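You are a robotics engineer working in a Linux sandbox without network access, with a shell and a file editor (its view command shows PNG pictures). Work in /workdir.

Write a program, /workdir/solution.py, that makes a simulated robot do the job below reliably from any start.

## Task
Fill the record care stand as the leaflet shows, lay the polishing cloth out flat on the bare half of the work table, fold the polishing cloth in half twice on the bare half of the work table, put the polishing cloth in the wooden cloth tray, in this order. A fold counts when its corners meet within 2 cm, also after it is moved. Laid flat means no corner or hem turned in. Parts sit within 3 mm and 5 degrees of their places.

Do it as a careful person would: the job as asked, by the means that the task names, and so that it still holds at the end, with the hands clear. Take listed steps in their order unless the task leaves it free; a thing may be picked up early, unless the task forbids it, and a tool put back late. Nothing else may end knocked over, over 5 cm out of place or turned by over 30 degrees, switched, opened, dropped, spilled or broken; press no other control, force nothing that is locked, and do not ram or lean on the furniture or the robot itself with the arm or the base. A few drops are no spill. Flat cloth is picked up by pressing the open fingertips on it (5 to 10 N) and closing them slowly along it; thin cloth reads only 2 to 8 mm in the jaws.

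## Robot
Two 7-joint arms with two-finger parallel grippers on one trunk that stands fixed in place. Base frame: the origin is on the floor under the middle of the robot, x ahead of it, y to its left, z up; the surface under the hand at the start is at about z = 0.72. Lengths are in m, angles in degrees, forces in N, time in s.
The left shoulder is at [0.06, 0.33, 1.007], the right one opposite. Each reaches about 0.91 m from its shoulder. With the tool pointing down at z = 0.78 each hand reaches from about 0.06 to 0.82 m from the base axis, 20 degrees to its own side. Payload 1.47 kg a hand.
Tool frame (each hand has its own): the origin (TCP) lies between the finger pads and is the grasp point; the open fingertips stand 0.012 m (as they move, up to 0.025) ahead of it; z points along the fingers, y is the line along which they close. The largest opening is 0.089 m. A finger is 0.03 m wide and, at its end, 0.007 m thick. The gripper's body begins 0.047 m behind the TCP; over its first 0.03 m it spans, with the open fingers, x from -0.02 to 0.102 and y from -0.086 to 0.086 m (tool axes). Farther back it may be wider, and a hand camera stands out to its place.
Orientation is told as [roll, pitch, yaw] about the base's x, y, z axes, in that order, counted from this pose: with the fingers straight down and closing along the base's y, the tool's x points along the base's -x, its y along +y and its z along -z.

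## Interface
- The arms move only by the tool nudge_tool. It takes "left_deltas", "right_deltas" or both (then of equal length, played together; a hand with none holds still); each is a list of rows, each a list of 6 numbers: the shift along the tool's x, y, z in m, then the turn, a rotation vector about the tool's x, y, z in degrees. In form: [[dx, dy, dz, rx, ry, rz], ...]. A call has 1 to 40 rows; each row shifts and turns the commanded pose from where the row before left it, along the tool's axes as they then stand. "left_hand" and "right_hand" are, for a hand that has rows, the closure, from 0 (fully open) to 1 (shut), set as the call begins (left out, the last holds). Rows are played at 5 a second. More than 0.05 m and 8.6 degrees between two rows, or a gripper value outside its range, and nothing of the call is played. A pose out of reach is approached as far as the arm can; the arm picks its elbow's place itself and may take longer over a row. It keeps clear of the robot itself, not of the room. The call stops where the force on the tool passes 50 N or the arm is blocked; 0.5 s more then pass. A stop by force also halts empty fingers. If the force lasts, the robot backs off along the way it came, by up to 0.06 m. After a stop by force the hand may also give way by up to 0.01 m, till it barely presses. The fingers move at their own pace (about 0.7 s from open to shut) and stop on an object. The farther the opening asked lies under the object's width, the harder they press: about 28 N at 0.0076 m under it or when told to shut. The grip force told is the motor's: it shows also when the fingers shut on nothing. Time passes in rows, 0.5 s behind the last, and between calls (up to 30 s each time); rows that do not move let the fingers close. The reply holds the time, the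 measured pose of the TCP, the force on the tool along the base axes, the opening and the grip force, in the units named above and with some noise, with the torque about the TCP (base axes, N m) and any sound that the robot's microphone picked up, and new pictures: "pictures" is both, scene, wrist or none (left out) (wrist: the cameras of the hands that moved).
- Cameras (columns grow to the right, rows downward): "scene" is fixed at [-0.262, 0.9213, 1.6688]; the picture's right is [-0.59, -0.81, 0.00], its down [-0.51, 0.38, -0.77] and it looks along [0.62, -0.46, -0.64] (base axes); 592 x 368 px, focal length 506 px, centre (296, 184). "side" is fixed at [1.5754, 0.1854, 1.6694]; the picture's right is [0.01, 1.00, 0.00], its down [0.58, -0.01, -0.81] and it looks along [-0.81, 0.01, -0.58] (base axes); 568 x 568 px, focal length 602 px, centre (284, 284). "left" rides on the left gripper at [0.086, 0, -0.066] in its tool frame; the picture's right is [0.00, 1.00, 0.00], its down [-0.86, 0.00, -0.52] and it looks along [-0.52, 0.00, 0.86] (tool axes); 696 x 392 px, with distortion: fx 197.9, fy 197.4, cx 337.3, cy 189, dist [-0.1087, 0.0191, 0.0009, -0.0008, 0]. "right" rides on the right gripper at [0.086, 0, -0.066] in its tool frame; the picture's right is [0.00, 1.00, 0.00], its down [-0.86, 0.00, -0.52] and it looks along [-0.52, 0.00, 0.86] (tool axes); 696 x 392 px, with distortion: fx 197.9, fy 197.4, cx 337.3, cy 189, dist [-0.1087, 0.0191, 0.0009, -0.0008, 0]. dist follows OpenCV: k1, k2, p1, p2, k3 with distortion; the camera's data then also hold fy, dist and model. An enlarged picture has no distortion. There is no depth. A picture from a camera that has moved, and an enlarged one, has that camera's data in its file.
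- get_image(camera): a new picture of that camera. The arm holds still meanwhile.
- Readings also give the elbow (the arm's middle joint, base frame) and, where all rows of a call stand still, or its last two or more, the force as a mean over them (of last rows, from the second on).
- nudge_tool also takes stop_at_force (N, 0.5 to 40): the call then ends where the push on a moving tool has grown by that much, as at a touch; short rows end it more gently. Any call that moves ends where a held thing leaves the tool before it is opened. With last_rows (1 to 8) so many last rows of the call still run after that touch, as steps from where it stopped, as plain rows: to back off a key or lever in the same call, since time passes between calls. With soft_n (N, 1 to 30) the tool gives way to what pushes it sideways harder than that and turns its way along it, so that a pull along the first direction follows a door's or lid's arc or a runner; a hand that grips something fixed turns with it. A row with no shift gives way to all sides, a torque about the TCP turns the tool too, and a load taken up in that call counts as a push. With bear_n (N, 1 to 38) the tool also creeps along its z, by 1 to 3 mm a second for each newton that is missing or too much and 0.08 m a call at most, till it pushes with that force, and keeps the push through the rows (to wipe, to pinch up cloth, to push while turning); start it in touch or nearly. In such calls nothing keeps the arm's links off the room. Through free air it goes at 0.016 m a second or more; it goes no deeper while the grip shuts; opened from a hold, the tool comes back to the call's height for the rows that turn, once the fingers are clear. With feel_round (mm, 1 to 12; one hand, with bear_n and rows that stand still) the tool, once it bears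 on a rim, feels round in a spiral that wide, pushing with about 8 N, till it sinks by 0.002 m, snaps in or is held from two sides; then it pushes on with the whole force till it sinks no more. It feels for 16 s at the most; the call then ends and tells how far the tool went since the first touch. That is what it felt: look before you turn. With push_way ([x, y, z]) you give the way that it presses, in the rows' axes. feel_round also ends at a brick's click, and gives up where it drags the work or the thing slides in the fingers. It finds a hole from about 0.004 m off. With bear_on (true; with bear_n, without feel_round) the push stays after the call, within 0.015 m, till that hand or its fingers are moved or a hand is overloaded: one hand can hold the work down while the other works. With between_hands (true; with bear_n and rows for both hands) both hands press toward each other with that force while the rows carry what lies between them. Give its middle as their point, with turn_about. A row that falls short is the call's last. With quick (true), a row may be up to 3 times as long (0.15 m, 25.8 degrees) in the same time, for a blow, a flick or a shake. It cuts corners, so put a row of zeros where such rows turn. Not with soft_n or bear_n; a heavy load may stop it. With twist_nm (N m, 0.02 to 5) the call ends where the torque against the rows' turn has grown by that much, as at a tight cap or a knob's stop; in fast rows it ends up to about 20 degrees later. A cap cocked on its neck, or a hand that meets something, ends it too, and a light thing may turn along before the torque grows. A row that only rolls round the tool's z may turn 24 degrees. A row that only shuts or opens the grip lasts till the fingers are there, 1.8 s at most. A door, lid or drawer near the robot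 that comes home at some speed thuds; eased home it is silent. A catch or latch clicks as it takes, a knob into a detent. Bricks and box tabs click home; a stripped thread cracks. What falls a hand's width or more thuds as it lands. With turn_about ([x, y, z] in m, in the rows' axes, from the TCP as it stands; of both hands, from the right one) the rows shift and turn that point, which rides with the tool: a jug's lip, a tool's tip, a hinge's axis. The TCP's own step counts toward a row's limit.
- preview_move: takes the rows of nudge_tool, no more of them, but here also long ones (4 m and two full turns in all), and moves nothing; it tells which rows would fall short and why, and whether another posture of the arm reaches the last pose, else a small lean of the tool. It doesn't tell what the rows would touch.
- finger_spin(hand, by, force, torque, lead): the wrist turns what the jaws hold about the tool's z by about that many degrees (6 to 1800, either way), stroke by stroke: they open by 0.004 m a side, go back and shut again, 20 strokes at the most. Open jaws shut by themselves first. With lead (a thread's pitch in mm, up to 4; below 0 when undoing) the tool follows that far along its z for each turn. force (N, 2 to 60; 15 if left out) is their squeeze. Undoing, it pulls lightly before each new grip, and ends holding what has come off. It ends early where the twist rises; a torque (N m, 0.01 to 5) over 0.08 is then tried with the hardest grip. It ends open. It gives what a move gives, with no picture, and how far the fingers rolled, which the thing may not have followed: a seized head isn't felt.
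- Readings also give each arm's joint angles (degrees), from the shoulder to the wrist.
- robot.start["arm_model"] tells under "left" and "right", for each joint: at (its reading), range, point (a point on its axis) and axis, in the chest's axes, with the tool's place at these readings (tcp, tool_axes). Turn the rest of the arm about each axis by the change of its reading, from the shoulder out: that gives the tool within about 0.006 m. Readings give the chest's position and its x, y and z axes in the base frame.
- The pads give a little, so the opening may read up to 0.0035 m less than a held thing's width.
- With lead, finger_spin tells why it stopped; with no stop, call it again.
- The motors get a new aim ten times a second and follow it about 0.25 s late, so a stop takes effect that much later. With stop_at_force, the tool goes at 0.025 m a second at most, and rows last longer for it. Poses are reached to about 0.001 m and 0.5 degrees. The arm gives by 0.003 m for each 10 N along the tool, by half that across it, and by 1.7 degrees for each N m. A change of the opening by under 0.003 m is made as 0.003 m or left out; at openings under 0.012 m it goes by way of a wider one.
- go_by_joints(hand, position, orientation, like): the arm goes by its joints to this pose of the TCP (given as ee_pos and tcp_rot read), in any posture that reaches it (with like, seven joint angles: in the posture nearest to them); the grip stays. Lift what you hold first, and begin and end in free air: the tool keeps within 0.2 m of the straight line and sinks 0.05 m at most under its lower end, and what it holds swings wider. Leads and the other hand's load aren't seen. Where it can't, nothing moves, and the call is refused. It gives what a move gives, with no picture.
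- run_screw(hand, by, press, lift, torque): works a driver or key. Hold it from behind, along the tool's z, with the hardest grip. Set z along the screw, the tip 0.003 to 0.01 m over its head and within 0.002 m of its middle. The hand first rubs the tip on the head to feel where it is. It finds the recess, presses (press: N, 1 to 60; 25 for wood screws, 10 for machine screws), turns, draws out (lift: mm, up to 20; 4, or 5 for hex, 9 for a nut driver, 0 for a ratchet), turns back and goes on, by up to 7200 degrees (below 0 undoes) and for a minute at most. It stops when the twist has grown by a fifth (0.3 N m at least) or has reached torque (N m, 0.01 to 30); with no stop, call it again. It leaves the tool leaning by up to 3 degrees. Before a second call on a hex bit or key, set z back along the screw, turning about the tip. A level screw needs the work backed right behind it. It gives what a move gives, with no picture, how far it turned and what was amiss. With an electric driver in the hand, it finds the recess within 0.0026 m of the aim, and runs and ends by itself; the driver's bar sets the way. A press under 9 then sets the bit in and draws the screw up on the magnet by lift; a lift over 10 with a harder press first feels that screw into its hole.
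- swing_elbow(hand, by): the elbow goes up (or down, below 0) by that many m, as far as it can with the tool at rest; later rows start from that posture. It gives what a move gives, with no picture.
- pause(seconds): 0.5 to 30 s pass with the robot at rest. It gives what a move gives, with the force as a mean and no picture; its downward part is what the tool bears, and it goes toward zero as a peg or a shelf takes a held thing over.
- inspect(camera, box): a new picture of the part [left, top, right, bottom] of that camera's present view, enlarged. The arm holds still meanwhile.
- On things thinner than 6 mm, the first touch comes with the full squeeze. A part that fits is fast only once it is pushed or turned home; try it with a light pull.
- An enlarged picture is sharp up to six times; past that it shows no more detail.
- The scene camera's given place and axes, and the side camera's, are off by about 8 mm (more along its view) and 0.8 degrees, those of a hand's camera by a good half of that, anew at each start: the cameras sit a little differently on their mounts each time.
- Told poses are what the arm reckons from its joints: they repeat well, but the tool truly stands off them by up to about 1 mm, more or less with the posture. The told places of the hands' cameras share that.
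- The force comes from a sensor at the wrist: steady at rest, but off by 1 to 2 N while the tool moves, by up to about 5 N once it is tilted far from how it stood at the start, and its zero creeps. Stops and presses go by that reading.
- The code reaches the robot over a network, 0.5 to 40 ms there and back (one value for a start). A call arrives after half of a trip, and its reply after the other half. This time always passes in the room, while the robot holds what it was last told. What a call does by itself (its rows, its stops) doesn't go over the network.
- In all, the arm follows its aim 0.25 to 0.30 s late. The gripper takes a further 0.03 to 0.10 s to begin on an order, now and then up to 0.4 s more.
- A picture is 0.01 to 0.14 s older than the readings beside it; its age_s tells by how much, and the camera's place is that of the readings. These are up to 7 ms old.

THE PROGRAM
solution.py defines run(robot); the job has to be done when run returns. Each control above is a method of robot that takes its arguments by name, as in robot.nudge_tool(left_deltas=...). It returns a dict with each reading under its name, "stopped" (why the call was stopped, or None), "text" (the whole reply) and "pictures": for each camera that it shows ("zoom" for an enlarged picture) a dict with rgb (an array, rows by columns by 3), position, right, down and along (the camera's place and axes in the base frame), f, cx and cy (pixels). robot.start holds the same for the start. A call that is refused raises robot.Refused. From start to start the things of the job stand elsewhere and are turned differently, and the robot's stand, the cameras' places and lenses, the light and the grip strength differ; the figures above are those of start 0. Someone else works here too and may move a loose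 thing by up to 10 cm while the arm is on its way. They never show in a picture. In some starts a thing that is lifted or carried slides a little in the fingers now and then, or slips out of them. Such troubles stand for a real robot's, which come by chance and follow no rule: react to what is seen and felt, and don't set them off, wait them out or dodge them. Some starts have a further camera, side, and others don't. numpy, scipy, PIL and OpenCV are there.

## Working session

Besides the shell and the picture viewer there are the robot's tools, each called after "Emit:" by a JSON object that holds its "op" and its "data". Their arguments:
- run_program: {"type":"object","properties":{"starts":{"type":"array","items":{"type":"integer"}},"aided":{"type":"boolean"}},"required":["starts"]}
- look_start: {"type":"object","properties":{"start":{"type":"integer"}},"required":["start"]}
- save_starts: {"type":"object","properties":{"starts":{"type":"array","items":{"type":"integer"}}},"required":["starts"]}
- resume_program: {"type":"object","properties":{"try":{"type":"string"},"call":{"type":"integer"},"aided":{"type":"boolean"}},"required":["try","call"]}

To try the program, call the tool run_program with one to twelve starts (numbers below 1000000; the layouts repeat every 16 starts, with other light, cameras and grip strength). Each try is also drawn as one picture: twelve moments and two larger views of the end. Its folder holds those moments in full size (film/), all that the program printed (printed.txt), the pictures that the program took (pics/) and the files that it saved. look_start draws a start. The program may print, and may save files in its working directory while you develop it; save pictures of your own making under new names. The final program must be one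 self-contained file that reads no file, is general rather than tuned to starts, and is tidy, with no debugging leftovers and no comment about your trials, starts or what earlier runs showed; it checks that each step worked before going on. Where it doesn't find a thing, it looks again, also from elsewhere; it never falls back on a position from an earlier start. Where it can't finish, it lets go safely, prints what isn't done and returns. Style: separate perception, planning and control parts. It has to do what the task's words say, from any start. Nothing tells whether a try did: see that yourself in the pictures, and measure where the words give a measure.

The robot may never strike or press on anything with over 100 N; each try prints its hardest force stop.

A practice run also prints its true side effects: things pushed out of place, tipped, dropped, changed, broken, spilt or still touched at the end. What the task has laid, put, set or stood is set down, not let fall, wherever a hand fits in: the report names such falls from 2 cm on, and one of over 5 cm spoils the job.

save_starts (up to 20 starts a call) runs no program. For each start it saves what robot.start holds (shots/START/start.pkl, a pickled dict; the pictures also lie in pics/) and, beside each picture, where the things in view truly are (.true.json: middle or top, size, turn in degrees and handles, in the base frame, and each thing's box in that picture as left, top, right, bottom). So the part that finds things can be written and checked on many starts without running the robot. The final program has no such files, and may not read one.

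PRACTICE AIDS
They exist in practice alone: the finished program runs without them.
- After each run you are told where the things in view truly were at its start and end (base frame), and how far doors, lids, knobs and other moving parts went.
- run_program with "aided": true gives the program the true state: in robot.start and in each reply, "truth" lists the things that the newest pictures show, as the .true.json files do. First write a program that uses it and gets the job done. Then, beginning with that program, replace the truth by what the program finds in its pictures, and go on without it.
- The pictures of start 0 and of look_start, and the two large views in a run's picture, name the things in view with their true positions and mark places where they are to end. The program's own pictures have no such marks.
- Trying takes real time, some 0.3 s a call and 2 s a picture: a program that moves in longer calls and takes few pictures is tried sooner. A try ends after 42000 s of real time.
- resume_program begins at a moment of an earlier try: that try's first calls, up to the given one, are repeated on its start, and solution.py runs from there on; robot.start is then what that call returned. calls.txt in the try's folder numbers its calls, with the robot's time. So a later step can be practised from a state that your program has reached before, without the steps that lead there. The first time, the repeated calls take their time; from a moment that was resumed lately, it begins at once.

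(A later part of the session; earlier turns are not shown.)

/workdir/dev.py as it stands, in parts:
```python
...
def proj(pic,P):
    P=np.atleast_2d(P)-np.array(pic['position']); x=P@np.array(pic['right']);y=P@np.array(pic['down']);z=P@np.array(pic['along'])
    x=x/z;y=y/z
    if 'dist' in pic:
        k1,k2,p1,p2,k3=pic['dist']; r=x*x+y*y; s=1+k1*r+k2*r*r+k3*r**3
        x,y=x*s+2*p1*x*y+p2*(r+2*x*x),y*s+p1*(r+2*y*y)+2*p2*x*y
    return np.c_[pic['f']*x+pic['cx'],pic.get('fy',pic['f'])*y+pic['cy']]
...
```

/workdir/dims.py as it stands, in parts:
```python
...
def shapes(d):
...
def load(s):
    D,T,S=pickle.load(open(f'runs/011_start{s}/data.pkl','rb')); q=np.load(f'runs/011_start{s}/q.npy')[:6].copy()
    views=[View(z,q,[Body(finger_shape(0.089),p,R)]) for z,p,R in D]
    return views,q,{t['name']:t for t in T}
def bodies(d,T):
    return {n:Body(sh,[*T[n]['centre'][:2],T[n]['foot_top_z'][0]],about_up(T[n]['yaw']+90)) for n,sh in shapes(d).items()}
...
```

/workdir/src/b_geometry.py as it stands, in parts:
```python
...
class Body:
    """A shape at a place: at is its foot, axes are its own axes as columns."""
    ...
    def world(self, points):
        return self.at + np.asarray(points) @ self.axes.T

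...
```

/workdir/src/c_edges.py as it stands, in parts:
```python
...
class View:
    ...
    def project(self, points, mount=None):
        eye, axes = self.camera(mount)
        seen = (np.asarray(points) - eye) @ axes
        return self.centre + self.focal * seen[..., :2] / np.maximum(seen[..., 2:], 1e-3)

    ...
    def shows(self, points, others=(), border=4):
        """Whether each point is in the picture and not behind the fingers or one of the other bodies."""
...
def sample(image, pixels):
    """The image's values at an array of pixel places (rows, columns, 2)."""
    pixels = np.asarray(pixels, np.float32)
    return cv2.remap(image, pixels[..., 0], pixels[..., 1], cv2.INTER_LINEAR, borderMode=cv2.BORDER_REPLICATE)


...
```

View /workdir/v/a.png

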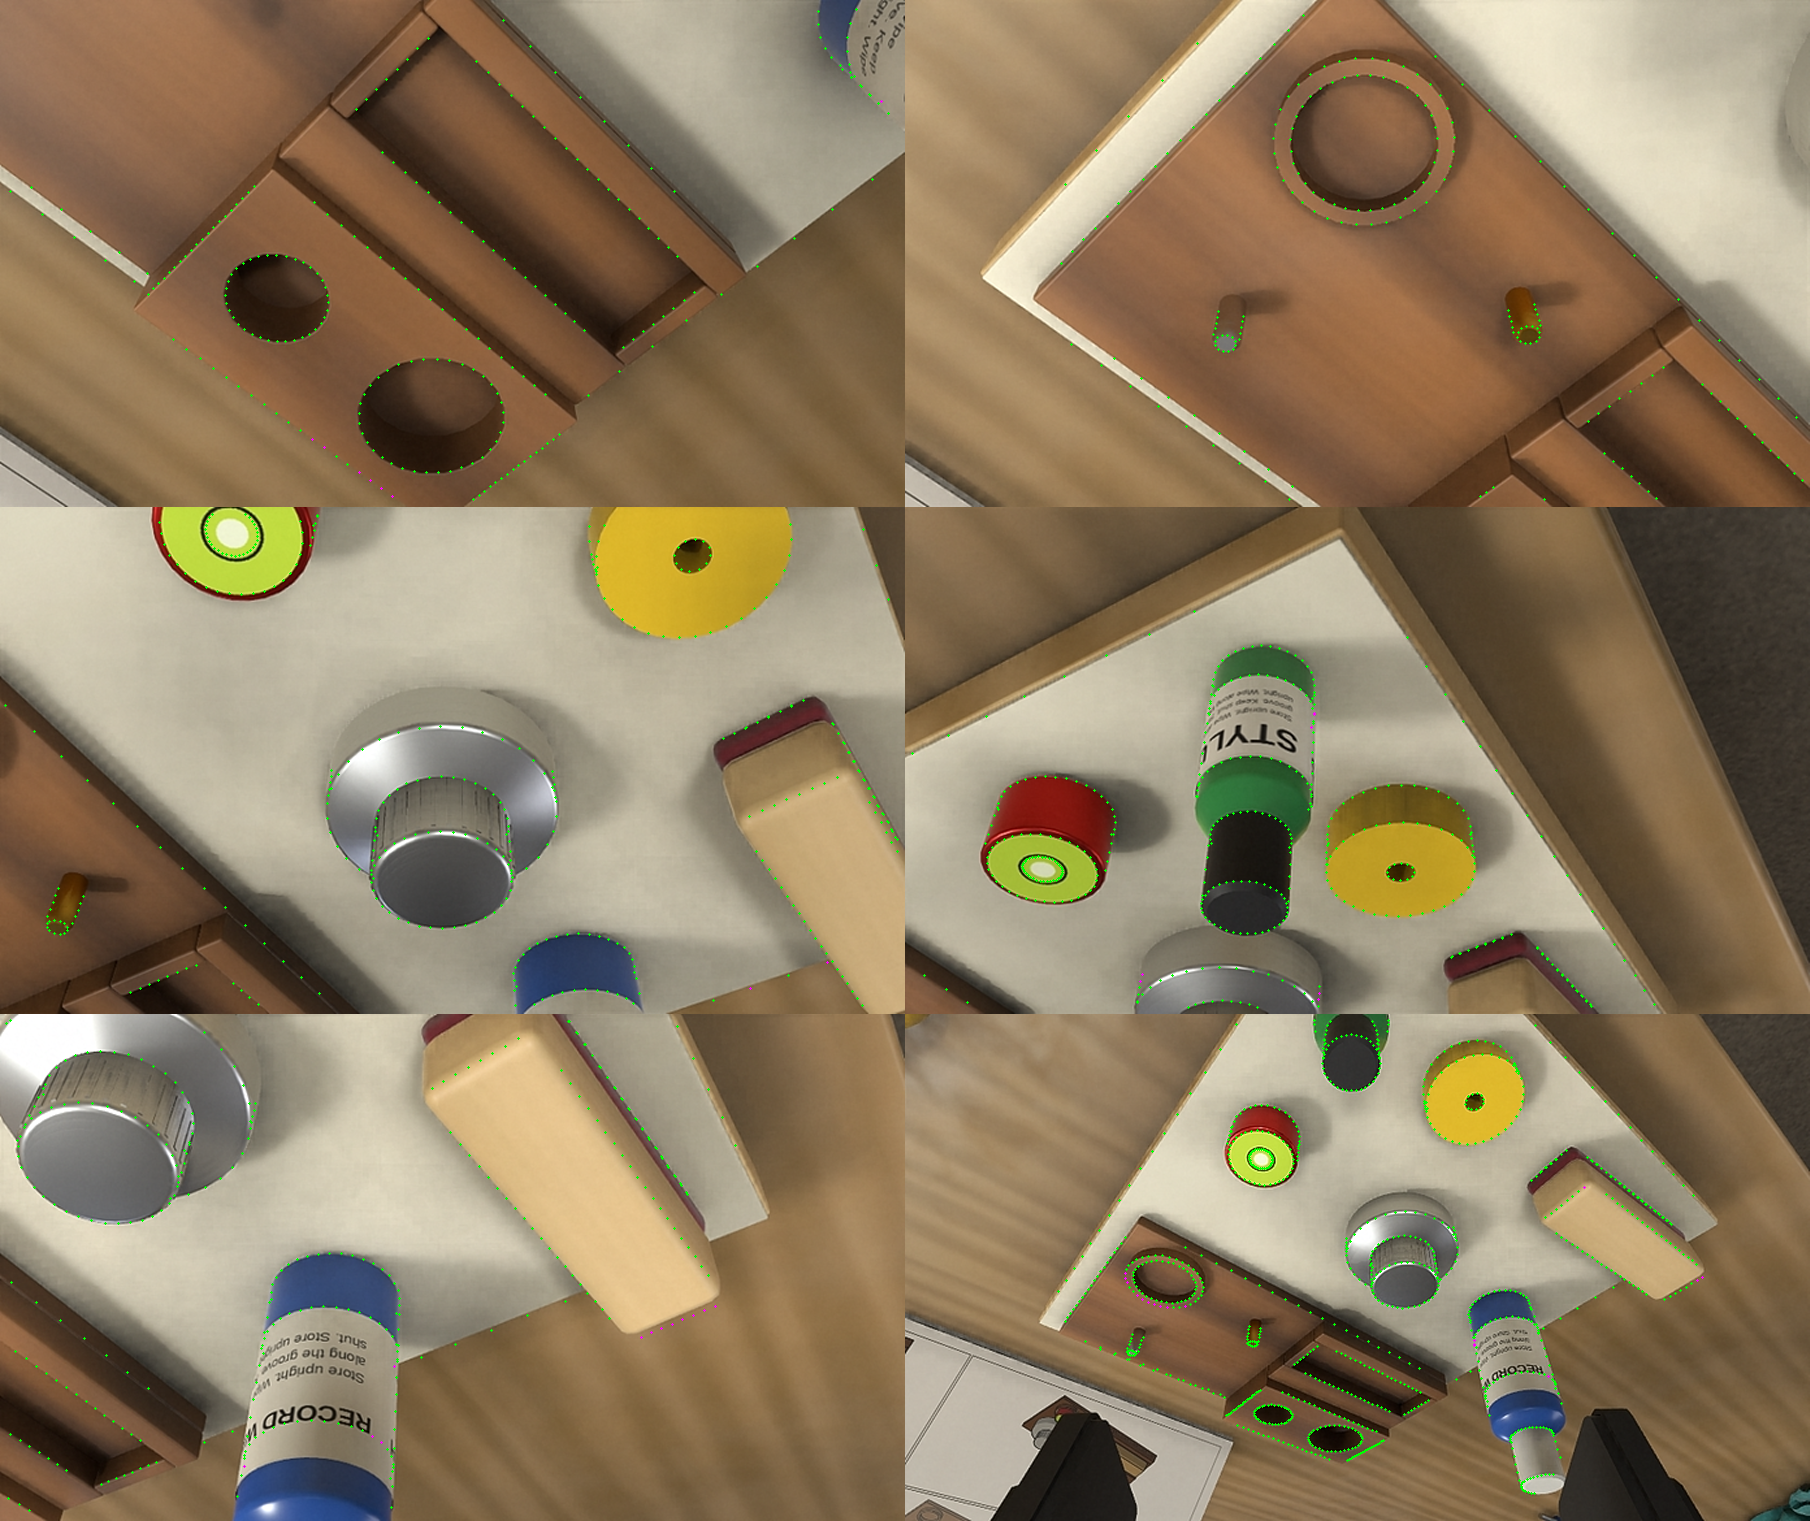

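```bash
cd /workdir
cat > colstat.py <<'EOF'
from dims import *
import json,glob,dev
d=json.load(open('dims.json'))
def ring(r,z,n=24): a=np.linspace(0,2*np.pi,n,endpoint=False); return np.c_[r*np.cos(a),r*np.sin(a),np.full(n,z)]/1000
P={'blue':('record wash bottle',np.vstack([ring(18,10),ring(18,64)])),'label':('record wash bottle',ring(18,25)),'cap':('record wash bottle',ring(5,105)),
'green':('stylus fluid vial',np.vstack([ring(11.5,5),ring(11.5,39)])),'black':('stylus fluid vial',ring(4,64)),
'steeltop':('record weight',ring(9,36)),'steelcone':('record weight',ring(22,16)),'yellow':('single adaptor',ring(12,13)),'lime':('bubble level',ring(9,18)),'red':('bubble level',ring(15,8)),
'pale':('velvet record brush',ring(7,30)*[1,4,1]),'velvet':('velvet record brush',np.array([[-14,y,3.5] for y in range(-40,41,8)]+[[x,-45,3.5] for x in range(-10,11,4)])/1000),
'cream':('cream care board',np.array([[x,y,28] for x in range(-130,20,15) for y in range(-100,101,20)])/1000),
'stand':('record care stand',np.array([[x,y,8] for x in range(-5,50,8) for y in range(-55,-5,8)])/1000),
'table':('cream care board',np.array([[x,y,0] for x in range(-130,130,15) for y in (170,200,-160)])/1000)}
out={k:[] for k in P}
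def add(v,T):
    B=bodies(d,T)
    for k,(n,p) in P.items():
        w=B[n].world(p); ok=v.shows(w,B.values())
        if ok.sum()>3:
            c=np.median(sample(v.rgb,v.project(w[ok])[None])[0],0); out[k].append([c[0],c[1]/c[0],c[2]/c[0]])
for s in (0,3,5,10):
    views,q,T=load(s)
    for v in views: add(v,T)
for k,v in out.items():
    v=np.array(v); print(f'{k:10s}',len(v),'r',np.percentile(v[:,0],[0,50,100]),'g/r',np.percentile(v[:,1],[0,50,100]),'b/r',np.percentile(v[:,2],[0,50,100]))
print('board colour per shot/camera')
for s in range(16):
    T={t['name']:t for t in json.load(open(f'shots/{s}/pics/000_scene.true.json'))['things']}; line=''
    if 'cream care board' not in T: print(s,'no board'); continue
    b=Body(shapes(d)['cream care board'],[*T['cream care board']['centre'][:2],.72])
    for c in ('left','right','scene'):
        p=dev.load(f'shots/{s}/pics/000_{c}.png')
        for k in ('cream','table'):
            col=np.median(sample(p['rgb'].astype(np.float32),dev.proj(p,b.world(P[k][1]))[None])[0],0); line+=f' {c[0]}{k[0]} {col[0]:3.0f} {col[1]/col[0]:.2f} {col[2]/col[0]:.2f} |'
    print(s,line)
EOF
python colstat.py
```

```text
blue       39 r [ 22.4531 103.0088 152.8906] g/r [0.9168 0.996  1.4184] b/r [0.8961 1.0421 2.3997]
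label      38 r [ 69.334  147.6565 204.1094] g/r [0.8975 0.9441 0.9668] b/r [0.7704 0.8348 0.8823]
cap        15 r [107.6562 196.5    251.4258] g/r [0.9644 0.9853 0.9958] b/r [0.9153 0.9319 0.951 ]
green      24 r [ 26.2852  76.2212 130.2285] g/r [1.0864 1.2433 1.7623] b/r [0.7913 0.8524 1.0543]
black      22 r [15.3325 50.1233 89.4375] g/r [0.8949 0.9746 0.9923] b/r [0.834  0.9673 0.9896]
steeltop   32 r [ 33.9375  86.5354 115.5312] g/r [0.9531 0.9857 1.0011] b/r [0.9045 0.9674 1.0107]
steelcone  37 r [ 47.916  118.0166 176.2637] g/r [0.9377 0.9903 1.0138] b/r [0.8776 0.9814 1.0482]
yellow     32 r [102.71   211.8262 254.0781] g/r [0.7949 0.8205 0.8352] b/r [0.1295 0.2011 0.2673]
lime       32 r [ 86.4766 190.2041 224.5811] g/r [1.1146 1.1326 1.1416] b/r [0.2631 0.3354 0.3776]
red        28 r [ 64.2939 128.8894 159.9893] g/r [0.2088 0.4756 0.7217] b/r [0.1542 0.3918 0.6186]
pale       30 r [ 69.0527 182.2554 234.1094] g/r [0.808  0.846  0.8642] b/r [0.5689 0.6137 0.6466]
velvet     36 r [ 28.624   90.4465 160.0625] g/r [0.5581 0.8465 0.9432] b/r [0.5514 0.7151 0.8335]
cream      52 r [ 83.9941 177.0972 219.5   ] g/r [0.9292 0.9552 0.9746] b/r [0.8136 0.844  0.8688]
stand      42 r [ 60.3457 123.0532 149.5625] g/r [0.6406 0.6886 0.7334] b/r [0.3833 0.4545 0.531 ]
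table      36 r [ 57.4023 115.375  142.7603] g/r [0.7518 0.7931 0.8419] b/r [0.4624 0.5366 0.6843]
board colour per shot/camera
0  lc  96 0.90 0.78 | lt  72 0.76 0.50 | rc 152 0.91 0.75 | rt 126 0.81 0.54 | sc 156 0.89 0.75 | st 120 0.81 0.62 |
1  lc 226 0.98 0.85 | lt 165 0.84 0.57 | rc 202 0.91 0.74 | rt 154 0.79 0.56 | sc 153 0.93 0.78 | st 112 0.80 0.56 |
2  lc 205 0.96 0.84 | lt 137 0.82 0.55 | rc 171 0.98 0.80 | rt 133 0.82 0.56 | sc 183 0.96 0.84 | st 134 0.82 0.60 |
3  lc 223 0.93 0.81 | lt 165 0.80 0.56 | rc 190 0.94 0.76 | rt 155 0.79 0.54 | sc 173 0.97 0.80 | st 133 0.83 0.61 |
4  lc 254 0.98 0.83 | lt 191 0.82 0.56 | rc 225 0.95 0.79 | rt 177 0.80 0.55 | sc 199 0.95 0.82 | st 160 0.82 0.57 |
5  lc 236 0.93 0.82 | lt 169 0.81 0.56 | rc 178 0.90 0.75 | rt 138 0.75 0.49 | sc 167 0.97 0.84 | st 152 0.88 0.73 |
6  lc 241 0.90 0.72 | lt 175 0.77 0.48 | rc 198 0.85 0.64 | rt 153 0.72 0.44 | sc 185 0.91 0.71 | st 140 0.80 0.56 |
7  lc 222 0.94 0.78 | lt 157 0.81 0.54 | rc 208 0.92 0.71 | rt 150 0.77 0.49 | sc 174 0.93 0.79 | st 125 0.82 0.58 |
8  lc 233 0.98 0.89 | lt 174 0.84 0.60 | rc 186 0.99 0.88 | rt 138 0.86 0.63 | sc 159 0.97 0.87 | st 120 0.81 0.55 |
9  lc 192 0.97 0.88 | lt 139 0.84 0.59 | rc 176 0.97 0.85 | rt 129 0.82 0.59 | sc 153 0.89 0.73 | st 126 0.79 0.54 |
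10  lc 188 0.95 0.83 | lt 137 0.80 0.55 | rc 224 0.92 0.79 | rt 166 0.79 0.52 | sc 132 0.95 0.79 | st  96 0.81 0.53 |
11  lc 217 0.93 0.79 | lt 159 0.79 0.54 | rc 230 0.95 0.82 | rt 188 0.83 0.57 | sc 223 0.93 0.82 | st 165 0.77 0.54 |
12  lc 205 0.95 0.81 | lt 145 0.80 0.53 | rc 219 0.92 0.72 | rt 159 0.82 0.54 | sc 191 0.93 0.76 | st 132 0.81 0.62 |
13  lc 181 0.94 0.80 | lt 142 0.82 0.58 | rc 179 0.95 0.82 | rt 138 0.83 0.57 | sc 151 0.94 0.73 | st 106 0.80 0.52 |
14  lc 160 0.97 0.86 | lt 130 0.82 0.57 | rc 149 0.92 0.77 | rt 127 0.77 0.53 | sc 136 0.96 0.83 | st 132 0.86 0.72 |
15  lc 241 0.94 0.82 | lt 176 0.80 0.53 | rc 229 0.93 0.77 | rt 169 0.79 0.52 | sc 178 0.95 0.80 | st 120 0.80 0.53 |
```

```bash
cd /workdir && cat > t.py <<'EOF'
exec(open('colstat.py').read().split("out={k")[0])
views,q,T=load(5); v=views[1]; B=bodies(d,T)
im=cv2.resize(v.rgb[...,::-1].astype(np.uint8),None,fx=3,fy=3,interpolation=cv2.INTER_CUBIC)
for k in ('blue','green','red','velvet'):
    n,p=P[k]; w=B[n].world(p); ok=v.shows(w,B.values()); print(k,ok.sum(),sample(v.rgb,v.project(w[ok])[None])[0][:8].astype(int).tolist())
    for u in v.project(w[ok]): cv2.circle(im,tuple(int(x) for x in u*3+1),2,(255,0,255),-1)
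cv2.imwrite('v/a.png',im[:1100,800:1900])
EOF
python t.py
```

```text
blue 26 [[144, 146, 153], [131, 135, 150], [80, 93, 126], [65, 84, 125], [59, 79, 123], [60, 80, 125], [57, 78, 124], [59, 81, 130]]
green 11 [[195, 186, 163], [223, 213, 192], [113, 137, 93], [135, 158, 117], [128, 152, 112], [133, 141, 112], [76, 103, 62], [77, 107, 68]]
red 14 [[104, 20, 1], [153, 108, 95], [138, 103, 87], [133, 78, 66], [134, 63, 52], [150, 60, 49], [159, 57, 47], [162, 57, 46]]
velvet 17 [[135, 116, 107], [160, 139, 107], [155, 131, 92], [193, 164, 119], [183, 156, 112], [189, 162, 119], [186, 160, 116], [182, 155, 112]]
```

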